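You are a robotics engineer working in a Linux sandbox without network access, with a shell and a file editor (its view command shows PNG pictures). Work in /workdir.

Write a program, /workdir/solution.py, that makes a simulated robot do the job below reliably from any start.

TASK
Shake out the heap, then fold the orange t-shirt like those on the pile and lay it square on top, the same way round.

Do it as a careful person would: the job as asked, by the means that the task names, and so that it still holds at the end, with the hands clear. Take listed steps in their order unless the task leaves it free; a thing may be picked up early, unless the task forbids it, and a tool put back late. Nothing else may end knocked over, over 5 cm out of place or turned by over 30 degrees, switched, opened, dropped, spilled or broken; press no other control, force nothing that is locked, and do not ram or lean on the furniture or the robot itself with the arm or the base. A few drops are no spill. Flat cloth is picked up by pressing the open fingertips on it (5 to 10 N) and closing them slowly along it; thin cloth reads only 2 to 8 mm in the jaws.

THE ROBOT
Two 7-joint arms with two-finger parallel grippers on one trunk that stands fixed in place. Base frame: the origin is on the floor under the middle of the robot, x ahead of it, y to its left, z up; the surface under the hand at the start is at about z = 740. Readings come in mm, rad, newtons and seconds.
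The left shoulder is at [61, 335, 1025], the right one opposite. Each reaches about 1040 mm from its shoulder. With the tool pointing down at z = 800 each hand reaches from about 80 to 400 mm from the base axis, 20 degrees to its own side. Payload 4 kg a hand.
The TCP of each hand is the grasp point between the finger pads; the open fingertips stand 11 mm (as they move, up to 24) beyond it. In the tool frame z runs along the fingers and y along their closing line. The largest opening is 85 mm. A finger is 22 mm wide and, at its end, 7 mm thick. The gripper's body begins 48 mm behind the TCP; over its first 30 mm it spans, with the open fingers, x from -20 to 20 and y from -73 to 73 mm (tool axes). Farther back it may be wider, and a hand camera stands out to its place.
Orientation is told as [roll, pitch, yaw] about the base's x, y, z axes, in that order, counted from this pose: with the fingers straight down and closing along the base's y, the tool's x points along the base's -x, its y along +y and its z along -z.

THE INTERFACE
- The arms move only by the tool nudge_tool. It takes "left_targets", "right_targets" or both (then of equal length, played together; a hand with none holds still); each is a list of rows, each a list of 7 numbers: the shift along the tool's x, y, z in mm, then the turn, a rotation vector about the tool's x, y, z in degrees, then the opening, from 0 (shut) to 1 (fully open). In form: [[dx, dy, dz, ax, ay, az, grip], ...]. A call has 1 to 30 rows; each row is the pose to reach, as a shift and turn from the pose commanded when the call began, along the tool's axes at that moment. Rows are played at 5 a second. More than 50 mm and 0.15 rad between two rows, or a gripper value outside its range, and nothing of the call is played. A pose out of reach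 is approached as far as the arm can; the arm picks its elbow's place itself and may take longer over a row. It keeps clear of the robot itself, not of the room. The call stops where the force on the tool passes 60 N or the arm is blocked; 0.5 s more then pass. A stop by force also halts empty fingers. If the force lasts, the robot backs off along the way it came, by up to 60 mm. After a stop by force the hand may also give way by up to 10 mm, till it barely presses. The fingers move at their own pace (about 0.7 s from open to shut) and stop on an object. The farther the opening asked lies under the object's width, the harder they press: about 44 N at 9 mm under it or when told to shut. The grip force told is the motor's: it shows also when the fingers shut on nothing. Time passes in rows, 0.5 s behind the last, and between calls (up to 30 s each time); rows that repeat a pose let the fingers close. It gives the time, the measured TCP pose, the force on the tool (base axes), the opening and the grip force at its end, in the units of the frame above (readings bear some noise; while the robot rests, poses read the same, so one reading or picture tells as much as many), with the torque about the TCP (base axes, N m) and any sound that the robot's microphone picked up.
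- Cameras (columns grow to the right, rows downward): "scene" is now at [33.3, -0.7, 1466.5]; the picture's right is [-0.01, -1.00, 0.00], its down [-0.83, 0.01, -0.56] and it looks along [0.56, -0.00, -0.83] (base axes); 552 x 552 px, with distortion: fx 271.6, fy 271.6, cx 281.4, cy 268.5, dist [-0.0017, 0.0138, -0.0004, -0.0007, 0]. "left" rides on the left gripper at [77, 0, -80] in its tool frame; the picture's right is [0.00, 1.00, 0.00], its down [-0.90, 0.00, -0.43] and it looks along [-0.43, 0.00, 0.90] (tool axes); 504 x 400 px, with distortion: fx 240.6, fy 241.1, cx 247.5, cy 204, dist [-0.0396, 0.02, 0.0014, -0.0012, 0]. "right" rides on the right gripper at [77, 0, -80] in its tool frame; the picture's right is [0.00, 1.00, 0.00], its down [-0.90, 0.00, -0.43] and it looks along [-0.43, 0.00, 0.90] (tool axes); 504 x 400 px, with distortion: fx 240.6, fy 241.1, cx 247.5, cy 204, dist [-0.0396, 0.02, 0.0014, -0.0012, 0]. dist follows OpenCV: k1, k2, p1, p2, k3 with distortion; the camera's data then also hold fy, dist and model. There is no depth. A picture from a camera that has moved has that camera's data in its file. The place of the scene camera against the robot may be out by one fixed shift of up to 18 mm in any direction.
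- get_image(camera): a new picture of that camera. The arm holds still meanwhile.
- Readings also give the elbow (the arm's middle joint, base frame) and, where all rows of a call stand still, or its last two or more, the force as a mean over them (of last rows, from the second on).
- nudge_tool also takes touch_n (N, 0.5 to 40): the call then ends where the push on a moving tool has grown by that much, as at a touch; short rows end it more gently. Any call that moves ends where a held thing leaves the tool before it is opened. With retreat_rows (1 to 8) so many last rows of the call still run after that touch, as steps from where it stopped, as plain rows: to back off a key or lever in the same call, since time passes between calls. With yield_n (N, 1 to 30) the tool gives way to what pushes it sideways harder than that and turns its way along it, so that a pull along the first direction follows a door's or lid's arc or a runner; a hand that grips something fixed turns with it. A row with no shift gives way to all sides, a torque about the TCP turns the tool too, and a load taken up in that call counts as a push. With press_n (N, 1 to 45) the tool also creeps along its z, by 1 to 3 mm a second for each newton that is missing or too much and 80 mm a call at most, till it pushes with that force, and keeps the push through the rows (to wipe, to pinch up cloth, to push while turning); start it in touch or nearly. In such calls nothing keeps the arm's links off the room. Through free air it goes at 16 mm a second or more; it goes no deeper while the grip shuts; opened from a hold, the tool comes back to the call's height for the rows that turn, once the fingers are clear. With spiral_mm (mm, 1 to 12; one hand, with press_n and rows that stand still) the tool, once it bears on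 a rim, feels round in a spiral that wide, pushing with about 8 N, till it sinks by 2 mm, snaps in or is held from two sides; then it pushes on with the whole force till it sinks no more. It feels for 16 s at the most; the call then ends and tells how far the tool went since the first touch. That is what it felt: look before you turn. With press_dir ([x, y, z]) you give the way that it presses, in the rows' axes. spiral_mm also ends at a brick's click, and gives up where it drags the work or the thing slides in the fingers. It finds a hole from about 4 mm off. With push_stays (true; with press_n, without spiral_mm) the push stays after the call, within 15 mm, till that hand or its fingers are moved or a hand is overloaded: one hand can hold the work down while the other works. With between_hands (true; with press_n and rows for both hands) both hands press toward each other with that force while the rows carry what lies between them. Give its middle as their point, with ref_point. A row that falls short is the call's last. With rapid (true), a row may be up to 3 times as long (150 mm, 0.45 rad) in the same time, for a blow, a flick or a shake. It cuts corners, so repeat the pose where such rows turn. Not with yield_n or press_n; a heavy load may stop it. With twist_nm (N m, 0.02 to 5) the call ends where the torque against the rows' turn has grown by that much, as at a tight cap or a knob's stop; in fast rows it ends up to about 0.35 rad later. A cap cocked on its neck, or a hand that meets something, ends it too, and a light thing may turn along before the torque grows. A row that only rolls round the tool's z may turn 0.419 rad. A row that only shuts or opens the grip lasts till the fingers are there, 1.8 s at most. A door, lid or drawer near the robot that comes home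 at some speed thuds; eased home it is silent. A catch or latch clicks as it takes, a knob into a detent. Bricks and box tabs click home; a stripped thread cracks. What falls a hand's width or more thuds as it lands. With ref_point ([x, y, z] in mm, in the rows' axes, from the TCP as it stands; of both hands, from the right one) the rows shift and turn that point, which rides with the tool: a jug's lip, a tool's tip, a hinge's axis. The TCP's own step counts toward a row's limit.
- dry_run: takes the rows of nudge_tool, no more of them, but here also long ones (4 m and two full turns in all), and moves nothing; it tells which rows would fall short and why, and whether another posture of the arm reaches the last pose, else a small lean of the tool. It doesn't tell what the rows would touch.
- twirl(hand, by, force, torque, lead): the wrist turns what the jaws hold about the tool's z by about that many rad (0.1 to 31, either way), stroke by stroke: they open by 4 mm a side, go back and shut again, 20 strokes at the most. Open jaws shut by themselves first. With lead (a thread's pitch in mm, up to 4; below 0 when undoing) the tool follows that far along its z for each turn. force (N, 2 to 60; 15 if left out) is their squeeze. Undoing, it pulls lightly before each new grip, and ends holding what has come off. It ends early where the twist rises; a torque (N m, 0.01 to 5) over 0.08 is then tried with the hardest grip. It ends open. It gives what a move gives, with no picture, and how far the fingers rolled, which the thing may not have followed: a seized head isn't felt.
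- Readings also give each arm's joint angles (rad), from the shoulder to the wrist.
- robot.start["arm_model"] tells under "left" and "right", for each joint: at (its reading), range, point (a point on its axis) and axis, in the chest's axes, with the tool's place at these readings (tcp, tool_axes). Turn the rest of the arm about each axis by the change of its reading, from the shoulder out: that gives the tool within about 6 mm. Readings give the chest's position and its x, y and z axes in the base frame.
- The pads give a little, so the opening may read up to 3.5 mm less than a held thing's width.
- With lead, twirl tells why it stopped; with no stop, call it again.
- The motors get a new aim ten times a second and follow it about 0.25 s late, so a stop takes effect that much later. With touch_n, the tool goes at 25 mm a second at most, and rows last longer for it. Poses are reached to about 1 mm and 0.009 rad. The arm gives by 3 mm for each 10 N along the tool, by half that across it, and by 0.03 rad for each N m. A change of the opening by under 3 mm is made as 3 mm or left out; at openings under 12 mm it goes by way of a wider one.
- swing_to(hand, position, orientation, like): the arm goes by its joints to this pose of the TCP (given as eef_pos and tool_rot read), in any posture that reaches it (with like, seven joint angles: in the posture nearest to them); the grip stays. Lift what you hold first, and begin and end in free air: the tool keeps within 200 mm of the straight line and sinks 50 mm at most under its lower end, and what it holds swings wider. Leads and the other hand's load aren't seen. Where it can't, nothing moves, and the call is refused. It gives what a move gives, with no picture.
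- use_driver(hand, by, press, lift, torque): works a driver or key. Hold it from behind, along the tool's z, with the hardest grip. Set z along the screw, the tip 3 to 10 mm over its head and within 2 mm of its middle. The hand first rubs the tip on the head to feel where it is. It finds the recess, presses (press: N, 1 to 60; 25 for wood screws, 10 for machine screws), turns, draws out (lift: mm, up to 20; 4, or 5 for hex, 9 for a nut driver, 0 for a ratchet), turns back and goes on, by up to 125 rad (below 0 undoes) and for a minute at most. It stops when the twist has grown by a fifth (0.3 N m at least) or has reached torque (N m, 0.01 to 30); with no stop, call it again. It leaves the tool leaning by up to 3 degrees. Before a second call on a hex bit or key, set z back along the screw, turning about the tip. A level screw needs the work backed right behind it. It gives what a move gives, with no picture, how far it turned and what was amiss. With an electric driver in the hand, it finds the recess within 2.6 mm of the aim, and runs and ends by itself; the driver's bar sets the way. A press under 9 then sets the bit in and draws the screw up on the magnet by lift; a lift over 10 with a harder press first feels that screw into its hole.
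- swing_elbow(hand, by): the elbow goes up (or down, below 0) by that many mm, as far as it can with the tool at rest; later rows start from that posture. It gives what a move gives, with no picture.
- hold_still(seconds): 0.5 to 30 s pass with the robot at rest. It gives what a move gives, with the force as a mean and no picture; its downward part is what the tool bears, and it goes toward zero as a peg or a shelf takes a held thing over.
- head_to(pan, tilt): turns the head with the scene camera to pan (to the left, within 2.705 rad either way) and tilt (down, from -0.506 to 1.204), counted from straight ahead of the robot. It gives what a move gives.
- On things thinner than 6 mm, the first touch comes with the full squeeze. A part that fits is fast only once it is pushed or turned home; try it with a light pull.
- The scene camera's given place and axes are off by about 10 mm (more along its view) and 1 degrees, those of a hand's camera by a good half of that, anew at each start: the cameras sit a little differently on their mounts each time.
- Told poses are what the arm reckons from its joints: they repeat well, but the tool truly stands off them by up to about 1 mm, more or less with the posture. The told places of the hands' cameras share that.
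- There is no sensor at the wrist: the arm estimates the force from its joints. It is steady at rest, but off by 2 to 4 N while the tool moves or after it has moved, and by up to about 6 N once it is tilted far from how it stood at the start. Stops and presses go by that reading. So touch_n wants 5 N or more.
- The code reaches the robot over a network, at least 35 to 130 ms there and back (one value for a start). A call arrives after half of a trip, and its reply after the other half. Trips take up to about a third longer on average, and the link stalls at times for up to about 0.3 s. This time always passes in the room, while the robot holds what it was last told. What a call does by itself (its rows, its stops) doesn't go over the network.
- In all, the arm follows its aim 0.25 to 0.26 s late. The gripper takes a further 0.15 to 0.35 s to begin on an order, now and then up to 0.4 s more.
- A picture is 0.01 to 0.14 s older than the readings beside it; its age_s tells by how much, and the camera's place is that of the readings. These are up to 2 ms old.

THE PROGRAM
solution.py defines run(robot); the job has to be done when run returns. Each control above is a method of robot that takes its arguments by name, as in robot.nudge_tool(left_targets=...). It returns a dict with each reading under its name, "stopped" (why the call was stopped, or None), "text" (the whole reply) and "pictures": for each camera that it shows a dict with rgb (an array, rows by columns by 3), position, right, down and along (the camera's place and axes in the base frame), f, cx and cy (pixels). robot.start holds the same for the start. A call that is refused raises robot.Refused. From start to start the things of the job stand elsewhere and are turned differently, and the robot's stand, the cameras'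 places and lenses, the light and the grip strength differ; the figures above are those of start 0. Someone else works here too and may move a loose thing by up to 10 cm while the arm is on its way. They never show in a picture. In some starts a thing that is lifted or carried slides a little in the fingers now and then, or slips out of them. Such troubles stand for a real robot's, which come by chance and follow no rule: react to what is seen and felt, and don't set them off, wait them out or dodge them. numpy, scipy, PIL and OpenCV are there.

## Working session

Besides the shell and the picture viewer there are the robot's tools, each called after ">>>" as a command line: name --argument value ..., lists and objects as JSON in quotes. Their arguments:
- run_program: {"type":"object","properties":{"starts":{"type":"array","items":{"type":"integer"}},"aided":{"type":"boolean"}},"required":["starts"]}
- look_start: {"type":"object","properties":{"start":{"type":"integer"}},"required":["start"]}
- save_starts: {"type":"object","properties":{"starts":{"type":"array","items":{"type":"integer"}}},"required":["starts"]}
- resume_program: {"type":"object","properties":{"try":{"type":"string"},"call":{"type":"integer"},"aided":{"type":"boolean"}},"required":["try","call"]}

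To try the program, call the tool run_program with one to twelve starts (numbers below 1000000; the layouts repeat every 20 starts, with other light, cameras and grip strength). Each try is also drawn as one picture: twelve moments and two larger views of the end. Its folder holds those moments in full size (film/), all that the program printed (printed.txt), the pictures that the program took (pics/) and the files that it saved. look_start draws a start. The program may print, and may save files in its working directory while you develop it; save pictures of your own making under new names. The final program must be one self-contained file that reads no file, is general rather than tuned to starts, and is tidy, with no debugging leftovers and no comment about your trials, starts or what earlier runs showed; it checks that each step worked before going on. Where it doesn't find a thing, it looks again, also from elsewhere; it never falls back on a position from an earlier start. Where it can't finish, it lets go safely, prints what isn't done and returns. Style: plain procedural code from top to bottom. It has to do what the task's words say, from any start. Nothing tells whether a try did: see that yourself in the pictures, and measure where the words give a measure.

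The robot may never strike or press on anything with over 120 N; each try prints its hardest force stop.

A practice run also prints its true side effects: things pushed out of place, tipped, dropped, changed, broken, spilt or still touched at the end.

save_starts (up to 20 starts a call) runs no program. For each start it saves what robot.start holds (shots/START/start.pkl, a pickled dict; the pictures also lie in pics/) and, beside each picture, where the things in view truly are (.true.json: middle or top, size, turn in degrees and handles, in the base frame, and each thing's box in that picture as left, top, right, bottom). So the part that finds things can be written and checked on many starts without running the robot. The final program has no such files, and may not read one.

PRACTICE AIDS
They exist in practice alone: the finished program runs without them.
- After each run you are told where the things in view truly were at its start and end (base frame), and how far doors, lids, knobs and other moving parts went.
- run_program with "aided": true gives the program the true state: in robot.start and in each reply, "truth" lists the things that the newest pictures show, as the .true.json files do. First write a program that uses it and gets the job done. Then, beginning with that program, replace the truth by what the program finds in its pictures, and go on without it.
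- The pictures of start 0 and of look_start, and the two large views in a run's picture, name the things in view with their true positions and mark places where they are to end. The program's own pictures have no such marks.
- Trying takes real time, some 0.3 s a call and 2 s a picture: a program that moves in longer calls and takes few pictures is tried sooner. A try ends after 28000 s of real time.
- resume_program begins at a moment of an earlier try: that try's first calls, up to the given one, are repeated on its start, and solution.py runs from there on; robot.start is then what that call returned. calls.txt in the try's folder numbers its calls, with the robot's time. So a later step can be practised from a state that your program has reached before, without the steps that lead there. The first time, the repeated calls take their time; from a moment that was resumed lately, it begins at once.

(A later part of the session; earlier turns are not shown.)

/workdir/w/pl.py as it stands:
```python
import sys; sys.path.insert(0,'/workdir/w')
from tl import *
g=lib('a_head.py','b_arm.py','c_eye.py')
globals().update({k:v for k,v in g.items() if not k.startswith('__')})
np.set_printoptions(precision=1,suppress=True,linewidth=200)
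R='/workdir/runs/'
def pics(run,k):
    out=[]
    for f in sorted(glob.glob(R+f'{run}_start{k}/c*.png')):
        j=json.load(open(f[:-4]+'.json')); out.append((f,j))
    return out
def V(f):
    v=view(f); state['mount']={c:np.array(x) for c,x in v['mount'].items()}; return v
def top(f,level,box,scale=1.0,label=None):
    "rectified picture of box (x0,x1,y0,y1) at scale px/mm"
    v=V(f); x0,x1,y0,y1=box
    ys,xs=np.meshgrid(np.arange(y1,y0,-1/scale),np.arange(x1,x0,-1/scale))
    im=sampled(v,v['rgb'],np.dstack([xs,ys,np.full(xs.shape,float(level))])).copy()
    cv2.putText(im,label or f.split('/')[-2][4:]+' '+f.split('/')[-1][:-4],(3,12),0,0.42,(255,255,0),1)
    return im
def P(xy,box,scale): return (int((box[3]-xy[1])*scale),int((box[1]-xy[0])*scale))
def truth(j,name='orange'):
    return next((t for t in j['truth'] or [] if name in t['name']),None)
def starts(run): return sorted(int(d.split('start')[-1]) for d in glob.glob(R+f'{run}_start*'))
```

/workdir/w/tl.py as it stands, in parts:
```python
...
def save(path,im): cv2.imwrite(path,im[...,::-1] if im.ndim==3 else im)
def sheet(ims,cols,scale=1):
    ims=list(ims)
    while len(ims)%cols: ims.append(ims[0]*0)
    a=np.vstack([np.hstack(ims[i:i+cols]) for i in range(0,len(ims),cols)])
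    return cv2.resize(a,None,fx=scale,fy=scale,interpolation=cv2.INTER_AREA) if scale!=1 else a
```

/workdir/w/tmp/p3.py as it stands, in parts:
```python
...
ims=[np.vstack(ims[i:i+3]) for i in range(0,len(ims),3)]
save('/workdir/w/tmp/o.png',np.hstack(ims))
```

View /workdir/w/tmp/o1.png

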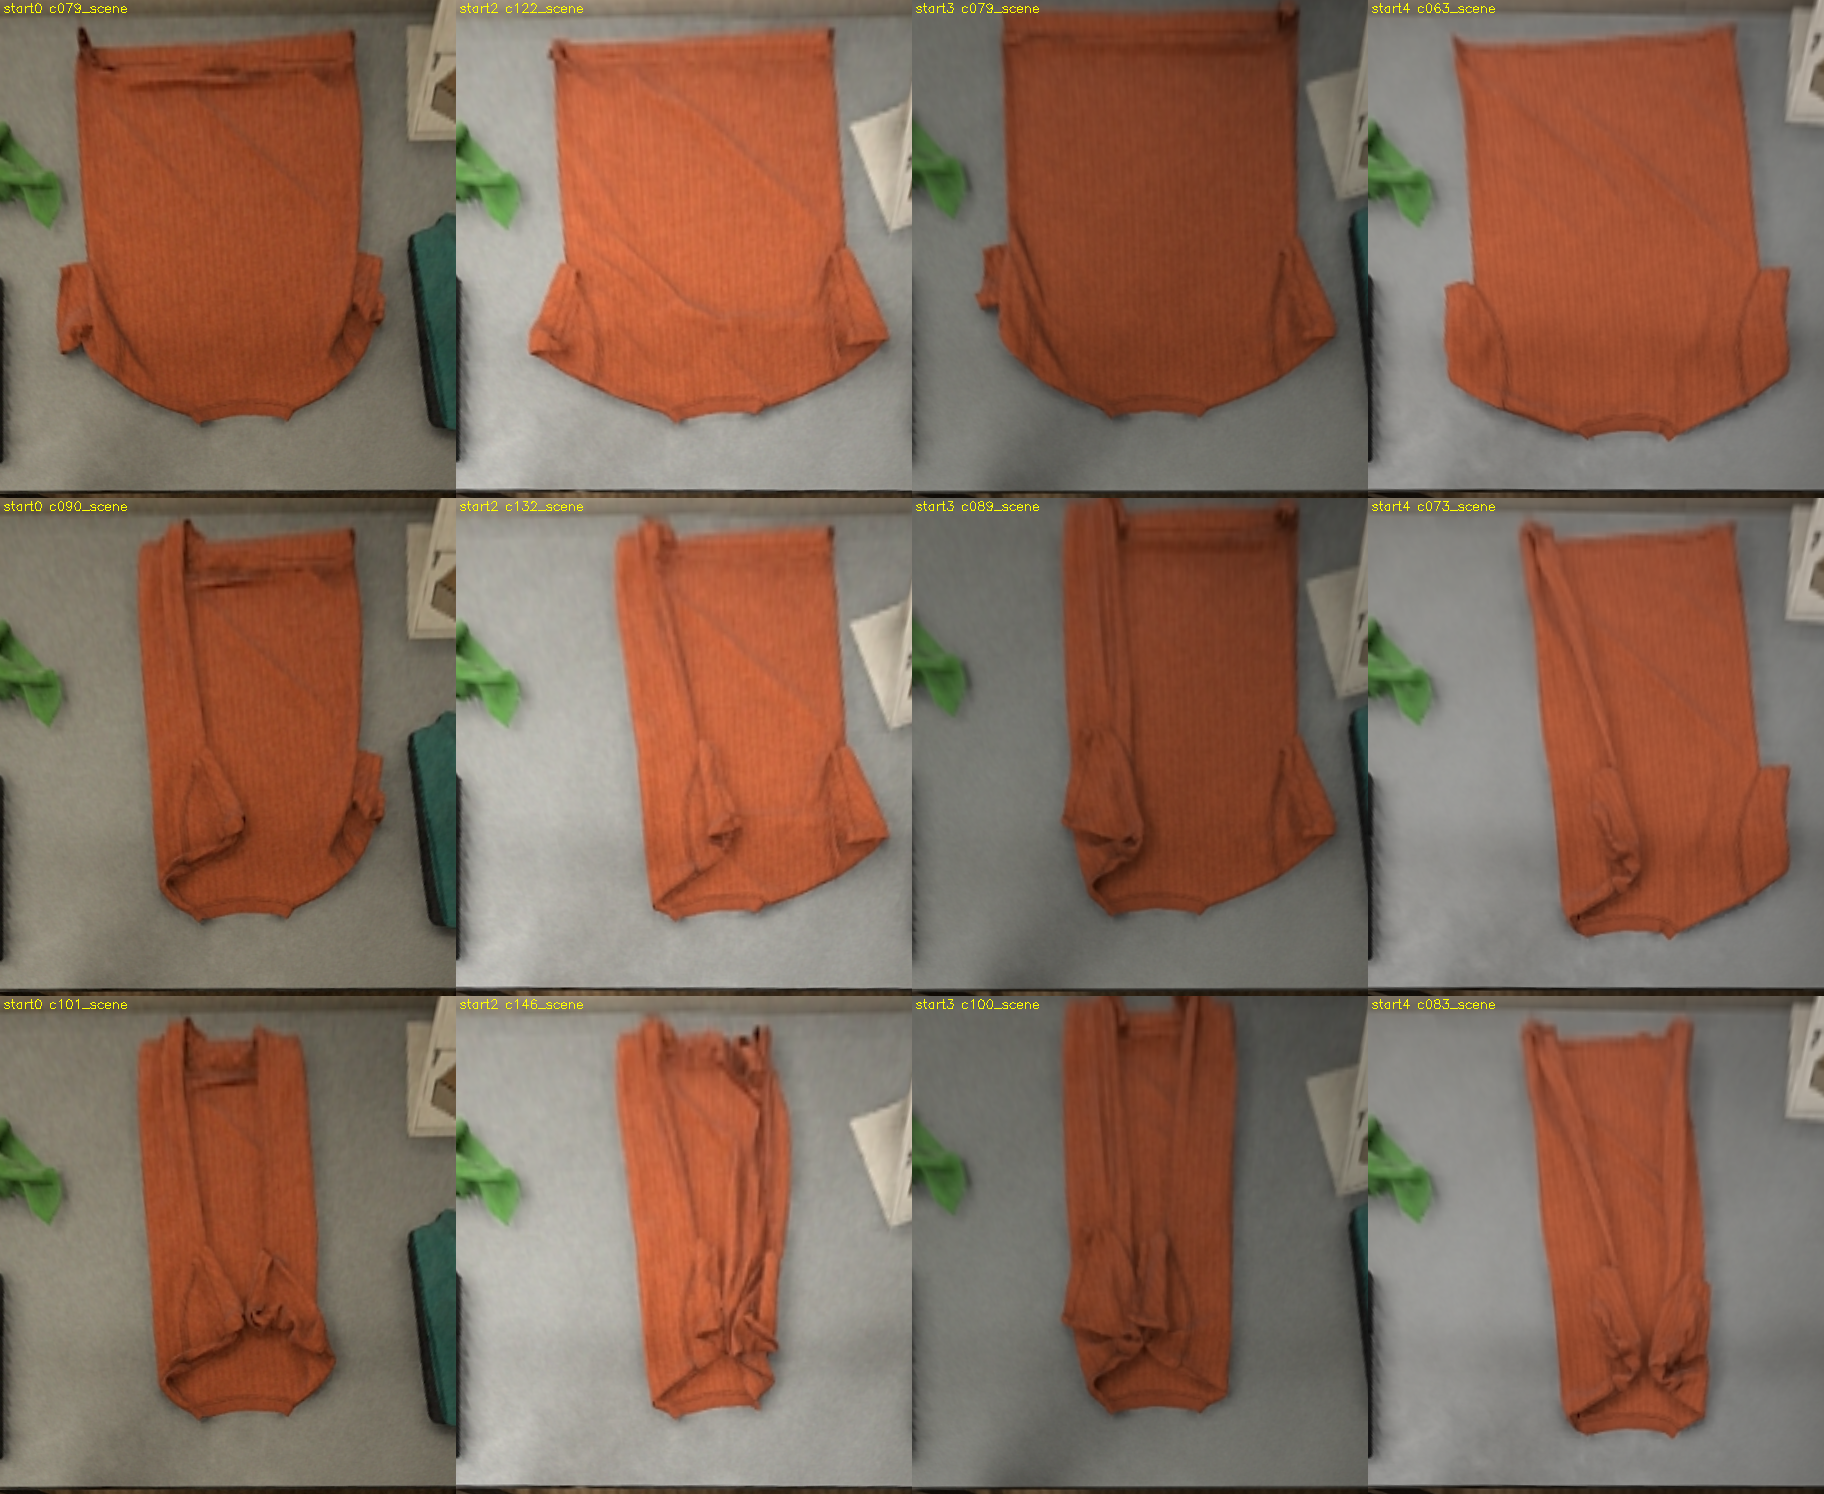

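View /workdir/w/tmp/o2.png

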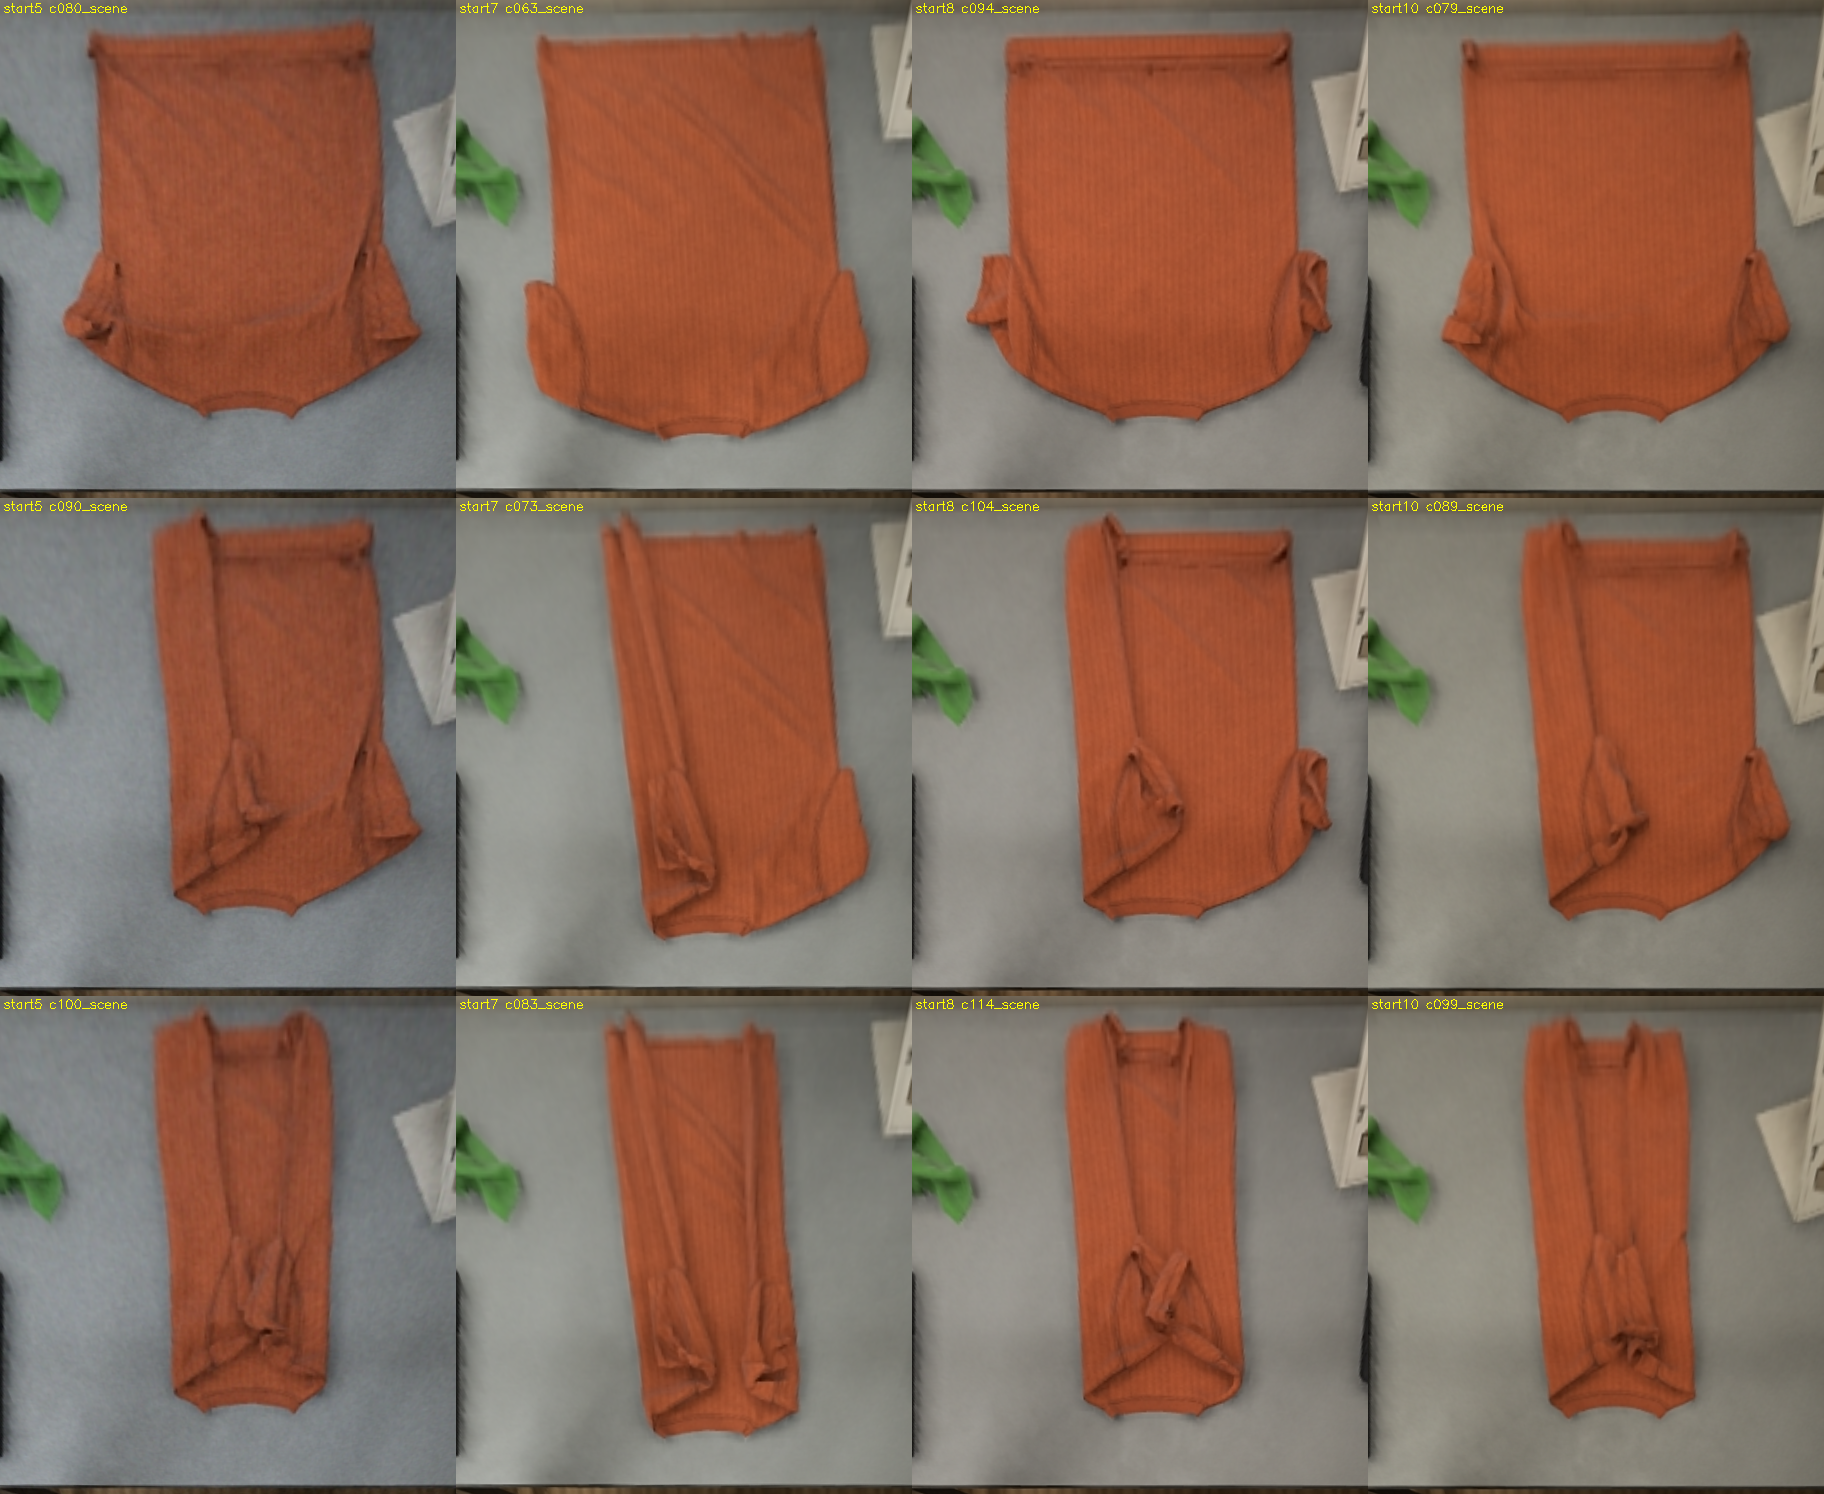

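```bash
cd /workdir/runs; sed 's/F\[/F[/g' 008_start3/log.txt | grep -v "cloth_on_table\|> pinch" | cut -c1-235 | sed 's/, /,/g'
```

```text
variant 3 across 0 15 4
#1 [1.3|1] wake_up |l [452,84,1037,0,0,-180] F[0,0,0] o85.1 g0 |r [416,-196,1103,0,0,180] F[0,0,0] o85.1 g0 head_to J[0.3,0.4,-0.4] [-0.5,0.4,-1.3]
#2 [8.4|7] wake_up |l [430,400,1220,1,0,0] F[-1,0,1] o85.1 g0 |r [416,-196,1103,0,0,180] F[1,0,0] o85.1 g0 swing_to J[-0.2,0.2,-0.0] [-0.5,0.4,-1.3]
#3 [16.3|13] wake_up |l [430,400,1220,1,0,0] F[-1,0,0] o85.1 g0 |r [430,-301,1220,1,0,0] F[0,1,0] o85.1 g0 swing_to J[-0.2,0.2,-0.0] [0.0,0.2,-0.1]
#4 [18.9|16] wake_up |l [420,400,1220,1,0,0] F[0,0,0] o0.0 g34 |r [421,100,1219,8,10,0] F[-1,-1,-1] o0.0 g34 rows 6 J[-0.2,0.1,-0.0] [0.8,0.5,-0.2]
#5 [18.9|17] wake_up shot left own [[547,-47,743],[443,-73,742],[534,71,752],[522,-114,741]] neck [344.0,-23.0,744.0] open 0.12 top 884.0
#6 [18.9|18] wake_up shot right own [[547,-47,743],[443,-73,742],[534,71,752],[522,-114,741]] neck [344.0,-23.0,744.0] open 0.12 top 884.0
#7 [22.1|22] wake_up |l [421,-119,1222,9,-12,0] F[1,0,0] o0.0 g34 |r [419,-420,1221,1,0,0] F[0,1,1] o0.0 g34 rows 7 J[0.8,0.5,-0.3] [-0.1,0.1,0.1]
#8 [22.1|23] wake_up shot left own [[547,-47,743],[443,-73,742],[534,71,752],[522,-114,741]] neck [344.0,-23.0,744.0] open 0.12 top 884.0
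#9 [22.1|24] wake_up shot right own [[547,-47,743],[443,-73,742],[534,71,752],[522,-114,741]] neck [344.0,-23.0,744.0] open 0.12 top 884.0
#10 [26.7|30] wake_up |l [420,469,1218,1,0,-90] F[0,0,2] o0.0 g34 |r [420,-469,1220,1,-1,90] F[1,0,0] o0.0 g34 rows 9 J[-0.8,0.2,-0.5] [-0.6,0.2,-0.3]
#11 [26.7|31] wake_up shot left own [[547,-47,743],[443,-73,742],[534,71,752],[522,-114,741]] neck [344.0,-23.0,744.0] open 0.12 top 884.0
#12 [26.7|32] wake_up shot right own [[547,-47,743],[443,-73,742],[534,71,752],[522,-114,741]] neck [344.0,-23.0,744.0] open 0.12 top 884.0
#13 [26.7|33] wake_up shot scene own [[547,-47,743],[443,-73,742],[534,71,752],[522,-114,741]] neck [344.0,-23.0,744.0] open 0.12 top 884.0
  < calibrate = <112 pts [ 195.6 -692.1  742.1]..[707.4 651.5 800.2]>
  < rectangle = ([ 488.8 -453.1],9.3,354.3,274.5)
#14 [31.8|40] survey |l [480,185,1280,25,0,0] F[1,1,-1] o0.0 g34 |r [480,-115,1279,25,0,0] F[0,0,-1] o0.0 g34 rows 12 J[0.1,0.1,-0.4] [0.6,0.2,-0.0]
#15 [31.8|41] survey shot left own [[547,-47,743],[443,-73,742],[534,71,752],[522,-114,741]] neck [344.0,-23.0,744.0] open 0.12 top 884.0
#16 [31.8|42] survey shot right own [[547,-47,743],[443,-73,742],[534,71,752],[522,-114,741]] neck [344.0,-23.0,744.0] open 0.12 top 884.0
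#17 [31.8|43] survey shot scene own [[547,-47,743],[443,-73,742],[534,71,752],[522,-114,741]] neck [344.0,-23.0,744.0] open 0.12 top 884.0
#18 [34.3|46] take_heap |r [431,-380,1151,0,0,0] F[0,0,0] o0.0 g34 rows 3 J[0.1,0.1,-0.4] [0.1,0.1,0.3]
#19 [36.5|58] pinch<take_heap |l [509,61,777,0,0,-31] F[0,0,1] o50.8 g0 rows 8 J[0.3,0.9,-0.4] [0.1,0.1,0.3]
#20 [44.4|215] pinch<take_heap |l [511,60,772,0,0,-32] F[-2,-1,7] o6.4 g7 rows 7 J[0.3,0.9,-0.4] [0.1,0.1,0.3]
  > take_lowest(left)
#21 [48.7|294] take_lowest |l [469,-34,1556,49,-45,0] F[1,0,-5] o4.4 g43 |r [429,-355,1150,0,0,0] F[0,0,-1] o42.5 g0 rows 9 J[0.5,0.2,-0.4] [0.1,0.1,0.2]
#22 [53.8|354] shake<take_lowest |l [469,-34,1556,49,-46,0] F[2,0,-4] o4.4 g43 rows 11 J[0.4,0.1,-0.4] [0.1,0.1,0.2]
#23 [53.8|357] take_lowest shot scene own [[538,-114,838],[460,-43,1059],[495,-43,1556],[412,-113,884]] neck [491.0,14.0,1203.0] open 0.07 top 1564.0
#24 [56.3|395] take_lowest |l [480,294,1252,4,-1,0] F[-1,2,0] o4.0 g43 |r [420,-95,1199,8,0,0] F[1,0,2] o0.0 g35 rows 8 J[-0.1,0.3,-0.2] [0.6,0.2,-0.0]
#25 [56.3|397] take_end<take_lowest shot right own [[551,-44,757],[466,252,744],[497,296,1229],[401,39,741]] neck [482.0,326.0,890.0] open 0.18 top 1242.0
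#26 [58.4|431] pinch<take_end |r [544,-26,774,0,0,0] F[0,0,0] o42.5 g0 rows 7 J[-0.1,0.3,-0.2] [0.6,0.9,-0.0]
#27 [66.2|554] pinch<take_end |r [545,-25,767,0,0,0] F[-1,2,6] o4.0 g11 rows 7 J[-0.1,0.3,-0.2] [0.6,0.9,-0.0]
#28 [68.8|608] hold_up |l [650,289,1435,47,-4,0] F[0,0,-2] o4.0 g43 |r [648,-288,1431,47,3,0] F[-1,1,-1] o3.5 g10 rows 8 J[-0.0,0.4,-0.2] [0.1,0.3,0.1]
#29 [73.6|689] hold_up |l [649,389,1436,47,4,0] F[0,-3,-2] o4.0 g43 |r [650,-389,1436,47,-4,0] F[1,6,0] o4.0 g12 rows 6 J[-0.2,0.4,-0.2] [-0.1,0.4,0.1]
#30 [74.5|702] hold_up |l [651,387,1435,47,3,0] F[1,-3,0] o4.0 g43 |r [650,-386,1435,47,-4,0] F[1,4,0] o4.0 g11 rows 1 J[-0.2,0.4,-0.2] [-0.1,0.4,0.1]
#31 [77.8|761] shake<hold_up |l [651,386,1434,50,4,0] F[0,-6,-1] o4.0 g43 |r [650,-386,1434,50,-4,0] F[0,5,-1] o4.0 g12 rows 11 J[-0.2,0.3,-0.2] [-0.0,0.3,0.1]
#32 [77.8|763] hold_up shot scene own [[670,-388,1420],[685,-30,1151],[678,388,1431],[559,-112,997]] neck [645.0,235.0,1102.0] open 0.18 top 1440.0
  < hold_up = (<63570 pts [-410.  -52.]..[418. 496.]>,True) span 776
  > take_apex(right,496.0,-162.0)
#33 [80.8|805] take_apex |l [349,375,1000,0,0,0] F[1,-3,-1] o4.0 g42 |r [348,-376,1000,0,0,0] F[2,4,-1] o3.5 g11 rows 10 J[-0.3,0.0,-0.2] [-0.1,0.0,0.1]
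#34 [82.4|837] let_go<take_apex |r [350,-377,1001,0,0,0] F[1,1,0] o51.7 g0 rows 1 J[-0.3,0.0,-0.2] [-0.0,0.0,0.1]
#35 [84.6|865] take_apex |r [569,-161,1198,10,0,0] F[0,1,0] o0.0 g35 rows 7 J[-0.3,0.0,-0.2] [0.3,0.5,-0.0]
#36 [84.6|869] take_end<take_apex shot right own [[358,-244,742],[432,29,753],[366,376,977],[545,-99,742]] neck [489.0,277.0,742.0] open 0.37 top 991.0
#37 [86.8|896] pinch<take_end |r [537,21,774,0,0,0] F[1,1,0] o42.9 g0 rows 7 J[-0.3,0.0,-0.2] [0.6,0.9,-0.0]
#38 [94.6|1074] pinch<take_end |r [538,22,765,0,0,0] F[-1,0,8] o4.4 g13 rows 7 J[-0.3,0.0,-0.2] [0.6,1.0,-0.0]
#39 [97.4|1130] hold_up |l [650,232,1437,47,-9,0] F[2,0,-3] o4.0 g43 |r [648,-231,1431,47,8,0] F[0,1,0] o4.0 g11 rows 8 J[0.0,0.4,-0.3] [0.2,0.3,0.0]
#40 [101.2|1182] hold_up |l [650,296,1435,50,-4,0] F[1,-4,-1] o4.0 g43 |r [648,-296,1433,50,3,0] F[-1,6,-1] o4.0 g12 rows 9 J[-0.1,0.3,-0.3] [0.1,0.3,0.1]
      !! ["stopped in row 5 (left hand): the force on the tool changed by as much as was asked; the commanded pose now lies on the row's line,as far along as the tool got"] J [-0.119,0.293,-0.333,0.579,0.159,1.407,-0.11] [0.082,
#41 [102.0|1194] hold_up |l [650,294,1435,47,-3,0] F[0,-2,0] o4.0 g43 |r [650,-292,1435,47,3,0] F[-2,4,0] o4.0 g12 rows 1 J[-0.0,0.4,-0.3] [0.1,0.4,0.1]
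#42 [105.4|1243] shake<hold_up |l [650,294,1435,50,-3,0] F[2,-5,-2] o4.0 g43 |r [650,-292,1434,50,3,0] F[0,4,-2] o4.0 g12 rows 11 J[-0.1,0.3,-0.3] [0.1,0.3,0.1]
#43 [105.4|1245] hold_up shot scene own [[664,-163,850],[634,261,953],[678,294,1432],[720,-325,1340]] neck [726.0,-50.0,1371.0] open 0.16 top 1441.0
  < hold_up = (<65172 pts [-346.  -48.]..[306. 548.]>,False) span 582
  > lay_towards(548.0,45.0)
#44 [109.8|1352] lay_towards |l [290,231,834,0,1,0] F[0,0,0] o3.5 g42 |r [291,-299,835,0,-1,0] F[1,0,0] o4.0 g12 rows 17 J[0.2,0.3,-0.3] [0.1,0.3,0.0]
#45 [111.1|1375] let_go<lay_towards |l [290,231,834,0,1,0] F[0,0,0] o42.9 g0 |r [291,-299,835,0,-1,0] F[1,0,0] o42.9 g0 rows 1 J[0.2,0.3,-0.3] [0.1,0.3,0.0]
#46 [113.7|1391] survey |l [481,181,1279,25,1,0] F[0,2,1] o0.0 g31 |r [480,-114,1278,25,0,0] F[0,0,0] o0.0 g32 rows 7 J[0.1,0.1,-0.4] [0.4,0.2,-0.3]
#47 [113.7|1393] survey shot left own [[797,-206,742],[651,225,742],[310,261,761],[337,-302,786]] neck [354.0,-80.0,746.0] open 0.71 top 791.0
#48 [113.7|1393] survey shot right own [[797,-206,742],[651,225,742],[310,261,761],[337,-302,786]] neck [354.0,-80.0,746.0] open 0.71 top 791.0
#49 [113.7|1394] survey shot scene own [[797,-206,742],[651,225,742],[310,261,761],[337,-302,786]] neck [354.0,-80.0,746.0] open 0.71 top 791.0
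  < find_hem = (16,([656. 240.],[ 794. -208.]))
  > take_hem((16,([656. 240.],[ 794. -208.])))
#50 [116.6|1402] pinch<take_hem |l [643,224,772,0,0,18] F[-1,0,-1] o42.0 g0 |r [770,-198,772,4,1,17] F[1,-1,1] o42.5 g0 rows 9 J[0.0,1.0,-0.3] [0.1,1.2,-0.2]
#51 [124.9|1534] pinch<take_hem |l [644,222,767,0,1,18] F[-2,-2,7] o2.9 g19 |r [771,-196,765,4,1,17] F[1,1,7] o3.3 g42 rows 7 J[0.1,1.0,-0.3] [0.1,1.3,-0.2]
#52 [128.3|1591] hold_up |l [648,212,1430,47,-9,0] F[0,1,-2] o2.9 g18 |r [648,-216,1428,47,9,0] F[0,-1,-2] o3.3 g43 rows 8 J[0.1,0.4,-0.4] [0.1,0.3,-0.2]
#53 [130.7|1623] hold_up |l [647,242,1433,49,-7,0] F[0,-4,-2] o2.9 g18 |r [648,-245,1430,50,7,0] F[0,4,-1] o3.5 g42 rows 9 J[-0.0,0.3,-0.4] [0.0,0.3,-0.2]
      !! ["stopped in row 3 (right hand): the force on the tool changed by as much as was asked; the commanded pose now lies on the row's line,as far along as the tool got"] J [-0.033,0.305,-0.403,0.572,0.243,1.414,-0.222] [0.04
#54 [131.5|1634] hold_up |l [650,240,1434,47,-8,0] F[0,-2,-2] o2.9 g19 |r [650,-241,1434,47,7,0] F[0,4,-2] o3.3 g43 rows 1 J[0.0,0.4,-0.4] [0.1,0.4,-0.2]
#55 [134.8|1677] shake<hold_up |l [650,241,1433,50,-8,0] F[1,-2,-3] o2.9 g18 |r [650,-241,1434,50,8,0] F[0,4,0] o3.5 g42 rows 11 J[-0.0,0.3,-0.4] [0.1,0.3,-0.2]
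#56 [134.8|1680] hold_up shot scene own [[683,-237,1434],[673,239,1426],[691,252,869],[704,-256,877]] neck [712.0,-11.0,772.0] open 0.11 top 1447.0
  < hold_up = (<76467 pts [-266.  -52.]..[284. 598.]>,True) span 474
#57 [138.4|1721] turn_round |l [249,62,1410,16,-22,90] F[3,0,-2] o2.9 g19 |r [706,62,1402,55,32,90] F[-4,0,0] o3.3 g43 rows 13 J[-0.2,-0.0,-1.0] [0.4,0.5,-0.4]
#58 [142.9|1796] turn_round |l [255,-120,778,0,1,91] F[3,2,1] o2.9 g19 |r [725,-132,779,0,-1,90] F[-2,2,0] o3.3 g43 rows 17 J[1.0,0.8,-0.2] [0.2,1.2,-0.3]
#59 [145.0|1833] let_go<turn_round |l [255,-119,777,0,0,91] F[-1,1,1] o34.1 g0 |r [725,-133,781,0,-1,90] F[1,1,0] o34.1 g0 rows 1 J[1.0,0.8,-0.2] [0.2,1.2,-0.3]
#60 [148.4|1890] survey |l [476,183,1283,25,1,0] F[0,1,0] o0.0 g31 |r [481,-108,1281,25,-1,-1] F[0,-1,-1] o0.0 g34 rows 12 J[-0.5,0.4,-1.6] [1.0,0.2,0.5]
#61 [153.7|1897] survey |l [476,183,1283,25,0,0] F[-1,3,0] o0.0 g31 |r [481,-108,1280,25,-1,-1] F[1,-1,-1] o0.0 g34 swing_to J[0.6,0.1,0.1] [1.0,0.2,0.5]
#62 [153.7|1898] survey shot left own [[705,-115,750],[260,-102,756],[255,102,741],[743,111,741]] neck [496.0,28.0,742.0] open 0.54 top 784.0
#63 [153.7|1899] survey shot right own [[705,-115,750],[260,-102,756],[255,102,741],[743,111,741]] neck [496.0,28.0,742.0] open 0.54 top 784.0
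#64 [153.7|1900] survey shot scene own [[705,-115,750],[260,-102,756],[255,102,741],[743,111,741]] neck [496.0,28.0,742.0] open 0.54 top 784.0
  < find_hem = (-94,([ 716. -162.],[ 256. -130.]))
  > take_hem((-94,([ 716. -162.],[ 256. -130.])))
#65 [157.7|1914] pinch<take_hem |l [697,-138,773,-2,-32,-94] F[1,0,-2] o42.9 g0 |r [277,-114,771,0,-1,-95] F[-1,0,1] o42.5 g0 rows 13 J[0.4,1.4,-0.3] [1.2,0.6,0.6]
#66 [162.0|1985] pinch<take_hem |l [696,-143,770,-3,-32,-94] F[-3,1,7] o4.4 g43 |r [279,-111,767,1,-1,-95] F[3,0,8] o5.3 g27 rows 7 J[0.4,1.4,-0.3] [1.2,0.6,0.6]
#67 [166.2|2057] hold_up |l [651,210,1428,48,-10,0] F[1,1,-2] o4.0 g43 |r [647,-207,1432,48,9,0] F[0,2,-1] o4.4 g43 rows 12 J[0.3,0.3,0.2] [0.6,0.4,0.9]
#68 [168.1|2097] hold_up |l [650,223,1427,49,-10,-1] F[1,-4,-2] o4.4 g43 |r [647,-221,1431,49,9,0] F[1,6,-2] o4.4 g42 rows 9 J[0.3,0.3,0.2] [0.6,0.3,0.9]
      !! ["stopped in row 2 (left hand): the force on the tool changed by as much as was asked; the commanded pose now lies on the row's line,as far along as the tool got"] J [0.26,0.286,0.201,0.6,-0.141,1.393,-0.119] [0.611,0.
#69 [168.9|2115] hold_up |l [650,220,1436,47,-9,0] F[0,-3,-4] o4.4 g43 |r [649,-219,1437,48,9,0] F[-1,4,-2] o4.4 g43 rows 1 J[0.2,0.4,0.2] [0.5,0.4,0.9]
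#70 [173.2|2204] shake<hold_up |l [651,220,1436,51,-10,0] F[1,-4,-2] o4.4 g43 |r [649,-219,1437,51,10,0] F[0,5,-1] o4.4 g42 rows 11 J[0.3,0.3,0.3] [0.6,0.3,0.9]
#71 [173.2|2207] hold_up shot scene own [[637,221,1439],[654,-219,1425],[618,-235,919],[587,237,938]] neck [643.0,16.0,823.0] open 0.11 top 1448.0
  < hold_up = (<77941 pts [-304.  -44.]..[304. 618.]>,False) span 430
#72 [175.9|2250] lay_away |l [258,253,1417,31,-13,0] F[1,-3,-2] o4.4 g43 |r [261,-188,1413,25,18,-1] F[0,4,-1] o4.4 g43 rows 10 J[0.4,-0.3,0.0] [1.1,-0.3,0.2]
#73 [180.7|2322] lay_away |l [901,256,784,27,-3,1] F[0,-5,-1] o4.4 g43 |r [902,-185,788,29,6,0] F[-2,6,0] o4.4 g43 rows 21 J[0.1,1.3,0.2] [0.3,1.3,0.5]
#74 [183.2|2354] let_go<lay_away |l [900,253,785,27,-3,0] F[0,1,-1] o34.3 g0 |r [901,-181,790,29,6,0] F[-1,0,0] o34.3 g0 rows 1 J[0.1,1.3,0.2] [0.3,1.3,0.5]
#75 [186.1|2371] survey |l [479,188,1274,25,1,1] F[0,0,-1] o0.0 g31 |r [478,-120,1270,25,-1,0] F[1,0,0] o0.0 g31 rows 8 J[0.7,0.1,0.2] [1.2,0.2,0.7]
#76 [188.4|2374] survey |l [479,188,1275,25,1,1] F[-1,1,0] o0.0 g31 |r [477,-121,1270,25,0,0] F[-1,1,-1] o0.0 g31 swing_to J[0.7,0.1,0.2] [0.8,0.1,0.2]
#77 [188.4|2375] survey shot left own [[875,248,758],[909,-190,764],[426,-241,761],[487,291,743]] neck [316.0,25.0,742.0] open 0.84 top 780.0
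#78 [188.4|2376] survey shot right own [[875,248,758],[909,-190,764],[426,-241,761],[487,291,743]] neck [316.0,25.0,742.0] open 0.84 top 780.0
#79 [188.4|2378] survey shot scene own [[875,248,758],[909,-190,764],[426,-241,761],[487,291,743]] neck [316.0,25.0,742.0] open 0.84 top 780.0
  < find_hem = (2,([932. 270.],[ 948. -210.]))
  < lies_flat = ([940.1  28.5],0.5)
  > fold_side(left,<75775 pts [ 308. -274.]..[950. 316.]>,[938.9 163.8],0.5)
#80 [191.7|2381] fold_side |l [909,258,946,29,1,1] F[0,1,-2] o42.5 g0 |r [416,115,947,0,26,90] F[0,0,-1] o42.9 g0 rows 10 J[0.1,1.2,0.2] [0.5,0.5,-0.3]
#81 [193.5|2387] pinch<fold_side |l [910,252,774,29,1,1] F[-1,1,0] o42.5 g0 |r [415,264,779,0,26,91] F[0,1,1] o42.9 g0 rows 5 J[0.2,1.3,0.2] [0.8,1.0,-0.2]
#82 [196.5|2422] pinch<fold_side |l [912,232,769,30,1,1] F[-2,3,4] o4.0 g43 |r [417,265,767,0,26,91] F[0,0,6] o2.9 g6 rows 10 J[0.2,1.3,0.3] [0.8,1.0,-0.2]
#83 [198.9|2452] fold_side |l [914,113,780,37,-1,1] F[0,1,1] o3.5 g43 |r [412,71,790,0,26,91] F[0,-1,0] o2.4 g4 rows 9 J[0.4,1.3,0.3] [0.3,0.8,-0.5]
#84 [200.1|2468] let_go<fold_side |l [914,113,777,37,-1,1] F[-2,1,0] o25.5 g0 |r [412,71,789,0,26,91] F[0,-1,0] o25.5 g0 rows 1 J[0.4,1.3,0.3] [0.3,0.8,-0.5]
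#85 [201.4|2482] fold_side |l [914,99,866,38,-2,1] F[0,3,-1] o25.5 g0 |r [412,56,880,0,26,91] F[-1,-1,0] o25.5 g0 rows 3 J[0.4,1.2,0.3] [0.3,0.6,-0.5]
#86 [205.1|2489] survey |l [478,178,1279,25,1,1] F[0,0,-1] o0.0 g34 |r [479,-115,1280,25,0,0] F[0,0,0] o0.0 g32 rows 13 J[0.8,0.1,0.3] [0.6,0.2,-0.1]
#87 [205.1|2491] survey shot left own [[902,60,755],[909,-190,763],[426,-241,761],[434,150,755]] neck [316.0,24.0,742.0] open 0.68 top 782.0
#88 [205.1|2493] survey shot right own [[902,60,755],[909,-190,763],[426,-241,761],[434,150,755]] neck [316.0,24.0,742.0] open 0.68 top 782.0
#89 [205.1|2494] survey shot scene own [[902,60,755],[909,-190,763],[426,-241,761],[434,150,755]] neck [316.0,24.0,742.0] open 0.68 top 782.0
  < folded_edge = ([938.8 171.2],1.2)
  > fold_side(right,<59809 pts [ 306. -274.]..[958. 178.]>,[944.6 -99.3],1.2)
#90 [208.0|2498] fold_side |l [437,-106,947,1,-26,-88] F[0,2,-2] o42.9 g0 |r [922,-193,946,34,1,1] F[0,0,0] o42.9 g0 rows 9 J[0.6,0.5,-0.1] [0.2,1.2,-0.0]
#91 [209.6|2504] pinch<fold_side |l [437,-257,778,1,-26,-88] F[0,0,-1] o42.9 g0 |r [920,-194,773,34,1,1] F[0,1,1] o42.9 g0 rows 5 J[0.8,1.0,-0.1] [0.2,1.3,0.0]
#92 [212.9|2549] pinch<fold_side |l [441,-256,768,1,-26,-88] F[3,-1,7] o4.4 g43 |r [923,-171,767,35,1,1] F[1,0,6] o3.5 g43 rows 10 J[0.8,1.0,-0.1] [0.2,1.3,0.0]
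#93 [216.1|2595] fold_side |l [424,19,789,1,-26,-88] F[1,0,-1] o4.4 g44 |r [918,-51,776,44,4,1] F[0,0,2] o3.5 g43 rows 13 J[0.2,0.7,-0.4] [0.4,1.3,0.2]
#94 [217.4|2615] let_go<fold_side |l [424,19,789,1,-26,-88] F[0,1,0] o25.3 g0 |r [917,-52,775,44,4,1] F[0,0,2] o25.5 g0 rows 1 J[0.2,0.7,-0.4] [0.4,1.3,0.2]
#95 [218.8|2631] fold_side |l [424,33,879,1,-26,-88] F[-1,0,-1] o25.3 g0 |r [917,-37,865,44,4,1] F[0,0,0] o25.5 g0 rows 3 J[0.2,0.5,-0.4] [0.4,1.2,0.2]
#96 [221.9|2638] survey |l [478,185,1280,25,0,1] F[0,0,0] o0.0 g30 |r [478,-115,1279,25,0,0] F[0,0,0] o0.0 g35 rows 12 J[1.1,0.1,0.7] [0.7,0.2,0.1]
#97 [223.9|2641] survey |l [478,185,1280,25,0,0] F[0,0,-2] o0.0 g31 |r [478,-115,1279,25,0,0] F[0,0,0] o0.0 g34 swing_to J[0.7,0.1,0.3] [0.7,0.2,0.1]
#98 [223.9|2643] survey shot left own [[903,59,754],[921,-19,767],[424,40,785],[434,150,755]] neck [317.0,24.0,742.0] open 0.48 top 786.0
#99 [223.9|2644] survey shot right own [[903,59,754],[921,-19,767],[424,40,785],[434,150,755]] neck [317.0,24.0,742.0] open 0.48 top 786.0
#100 [223.9|2645] survey shot scene own [[903,59,754],[921,-19,767],[424,40,785],[434,150,755]] neck [317.0,24.0,742.0] open 0.48 top 786.0
  < folded_edge = ([ 944.8 -108.8],-0.8)
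#101 [227.3|2649] look_at_pile<stack |l [449,200,1150,0,0,0] F[1,0,0] o0.0 g31 |r [460,-453,1300,16,0,0] F[0,0,-1] o0.0 g34 rows 6 J[0.5,0.2,0.3] [-0.0,0.2,0.4]
#102 [227.3|2650] look_at_pile<stack shot right own [[903,59,754],[921,-19,767],[424,40,785],[434,150,755]] neck [317.0,24.0,742.0] open 0.48 top 786.0
  < rectangle = ([ 489.4 -452.5],9.2,351.7,273.4)
  < rectangle = ([635.   29.6],0.1,657.7,270.0)
#103 [230.1|2654] take_shoulders<stack |l [340,182,945,0,0,0] F[-1,0,0] o55.2 g0 |r [333,-125,946,0,0,0] F[0,0,0] o55.7 g0 rows 5 J[0.6,0.2,0.2] [0.5,0.2,-0.1]
#104 [232.3|2668] pinch<take_shoulders |l [340,142,775,0,0,0] F[0,-1,1] o55.2 g0 |r [333,-83,776,0,0,0] F[1,0,0] o55.7 g0 rows 4 J[0.6,0.6,0.1] [0.7,0.6,-0.1]
#105 [235.5|2707] pinch<take_shoulders |l [340,114,766,0,0,0] F[-1,2,6] o4.0 g5 |r [332,-55,765,0,0,0] F[0,1,6] o3.3 g43 rows 10 J[0.7,0.6,0.1] [0.8,0.6,-0.0]
  < take_shoulders = ({left: [34.5 85.4],right: [ 25.7 -83.5]},0.1,657.7)
#106 [239.3|2759] stack |l [653,127,1467,54,-20,0] F[4,0,-4] o2.4 g43 |r [652,-67,1466,54,25,0] F[0,0,-1] o3.3 g43 rows 15 J[0.4,0.3,0.2] [0.4,0.3,-0.0]
  DEV strip hangs
#107 [239.3|2762] stack shot scene own [[676,62,857],[719,-41,873],[740,-2,1320],[673,196,1290]] neck [672.0,18.0,1434.0] open 0.09 top 1492.0
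#108 [239.3|2764] stack shot scene own [[683,62,858],[732,-45,874],[738,-2,1322],[677,189,1289]] neck [671.0,18.0,1435.0] open 0.09 top 1493.0
#109 [243.0|2804] stack |l [612,-317,1451,42,-82,9] F[3,-1,-5] o2.4 g42 |r [635,-498,1465,46,-32,9] F[0,0,-2] o2.9 g43 rows 15 J[0.6,0.6,-0.3] [0.0,0.3,0.2]
  DEV over pile
#110 [243.0|2806] stack shot scene own [[684,-373,833],[728,-498,850],[737,-458,1280],[663,-293,1255]] neck [626.0,-439.0,1436.0] open 0.09 top 1482.0
#111 [243.0|2808] stack shot scene own [[683,-374,833],[726,-502,850],[736,-457,1280],[667,-294,1255]] neck [626.0,-439.0,1436.0] open 0.09 top 1482.0
#112 [243.0|2811] stack shot scene own [[682,-376,833],[726,-509,849],[737,-455,1280],[668,-296,1255]] neck [626.0,-439.0,1436.0] open 0.09 top 1482.0
#113 [247.5|2873] stack |l [288,-385,1123,1,-32,9] F[1,-2,-2] o2.4 g43 |r [318,-561,1123,1,-18,9] F[1,0,0] o2.9 g43 rows 18 J[1.2,0.7,0.1] [-0.2,-0.1,0.3]
  DEV hem laid
#114 [247.5|2875] stack shot scene own [[644,-377,788],[649,-570,775],[387,-480,905],[356,-333,898]] neck [286.0,-498.0,1085.0] open 0.29 top 1123.0
#115 [247.5|2878] stack shot right own [[644,-377,788],[649,-570,775],[397,-484,906],[363,-334,899]] neck [286.0,-498.0,1084.0] open 0.29 top 1123.0
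#116 [251.6|2974] stack |l [613,-329,833,7,-38,9] F[0,-1,-3] o2.4 g42 |r [642,-506,837,0,-18,9] F[0,0,-1] o2.9 g43 rows 16 J[0.7,1.2,-0.0] [-0.0,0.9,0.2]
  DEV top laid
#117 [251.6|2976] stack shot left own [[643,-369,781],[650,-570,774],[507,-467,784],[458,-314,761]] neck [611.0,-444.0,800.0] open 0.26 top 838.0
#118 [251.6|2980] stack shot right own [[643,-369,781],[650,-570,774],[507,-467,784],[458,-314,761]] neck [611.0,-444.0,800.0] open 0.26 top 838.0
#119 [251.6|2983] stack shot scene own [[643,-369,781],[650,-570,774],[507,-467,784],[458,-314,761]] neck [611.0,-444.0,800.0] open 0.26 top 838.0
#120 [253.1|3014] let_go<stack |l [613,-329,833,7,-38,9] F[1,-1,-2] o25.3 g0 |r [642,-506,837,0,-18,9] F[0,0,0] o26.0 g0 rows 1 J[0.7,1.2,-0.0] [-0.0,0.9,0.2]
  DEV released
#121 [253.1|3017] stack shot left own [[648,-368,783],[650,-570,774],[507,-467,784],[458,-314,760]] neck [609.0,-442.0,797.0] open 0.26 top 843.0
#122 [253.1|3020] stack shot right own [[648,-368,783],[650,-570,774],[507,-467,784],[458,-314,760]] neck [609.0,-442.0,797.0] open 0.26 top 843.0
#123 [254.6|3040] stack |l [612,-328,912,7,-39,9] F[1,-2,-4] o25.3 g0 |r [642,-506,917,0,-18,9] F[1,0,-1] o26.0 g0 rows 4 J[0.7,1.1,-0.0] [-0.0,0.8,0.2]
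#124 [257.1|3057] look_at_pile<faults |l [451,200,1150,0,0,0] F[0,0,0] o25.3 g0 |r [459,-453,1299,16,0,0] F[0,0,0] o0.0 g32 rows 8 J[0.4,0.2,0.1] [-0.2,0.2,0.2]
#125 [257.1|3059] look_at_pile<faults shot right own [[648,-369,782],[650,-570,774],[507,-467,784],[458,-314,760]] neck [618.0,-447.0,795.0] open 0.26 top 849.0
  DEV overhang [ 37.2 -44.9  17.2  28.7] fill 0.78 printed True
#126 [260.5|3063] faults |l [490,-32,980,0,-45,-90] F[2,0,-2] o0.0 g35 |r [450,-452,1131,12,0,0] F[1,1,0] o0.0 g33 rows 10 J[-0.2,0.7,-0.8] [-0.2,0.1,0.2]
#127 [260.5|3064] faults shot left own [[648,-369,782],[650,-570,774],[507,-467,784],[458,-314,760]] neck [618.0,-447.0,795.0] open 0.26 top 849.0
#128 [260.5|3065] faults shot right own [[648,-369,782],[650,-570,774],[507,-467,784],[458,-314,760]] neck [618.0,-447.0,795.0] open 0.26 top 849.0
#129 [260.5|3066] faults shot scene own [[648,-369,782],[650,-570,774],[507,-467,784],[458,-314,760]] neck [618.0,-447.0,795.0] open 0.26 top 849.0
  < faults = (it does not match the edges of the pile)
mount {'left': array([ -0.7,  1.8,-12.8,  0. ,  0.3, -0.7]),'right': array([-2.5, 6.9,-7. ,-1.1, 0.3, 0.1]),'scene': array([16. ,33.3,11.5, 0.4,-0. , 0. ])} pile ([ 489.4 -452.5],9.2,351.7,273.4) 779.3935286849074 t
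```

```bash
cd /workdir/w; cat > tmp/p4.py <<'E'
import sys; sys.path.insert(0,'/workdir/w')
from pl import *
run=sys.argv[1]; ks=[int(a) for a in sys.argv[2:]]
ims=[]
for k in ks:
    S=[f for f,j in pics(run,k) if j['who'][-1:]==['stack'] and 'scene' in f]
    row=[]
    for f,b in zip([S[1],S[4],S[5],S[6]],[(110,450,0,340),(212,552,0,340),(212,552,60,400),(272,552,120,400)]):
        a=cv2.imread(f)[b[2]:b[3],b[0]:b[1],::-1]; a=cv2.resize(a,(460,460),interpolation=cv2.INTER_CUBIC); cv2.putText(a,f[-22:-4],(3,12),0,0.42,(255,255,0),1); row.append(a)
    ims+=row
save('/workdir/w/tmp/o.png',sheet(ims,4))
E
python3 tmp/p4.py 008 0 4 8; cp tmp/o.png tmp/o1.png;  python3 tmp/p4.py 008 3 5 11; cp tmp/o.png tmp/o2.png
```

```text
(no output)
```

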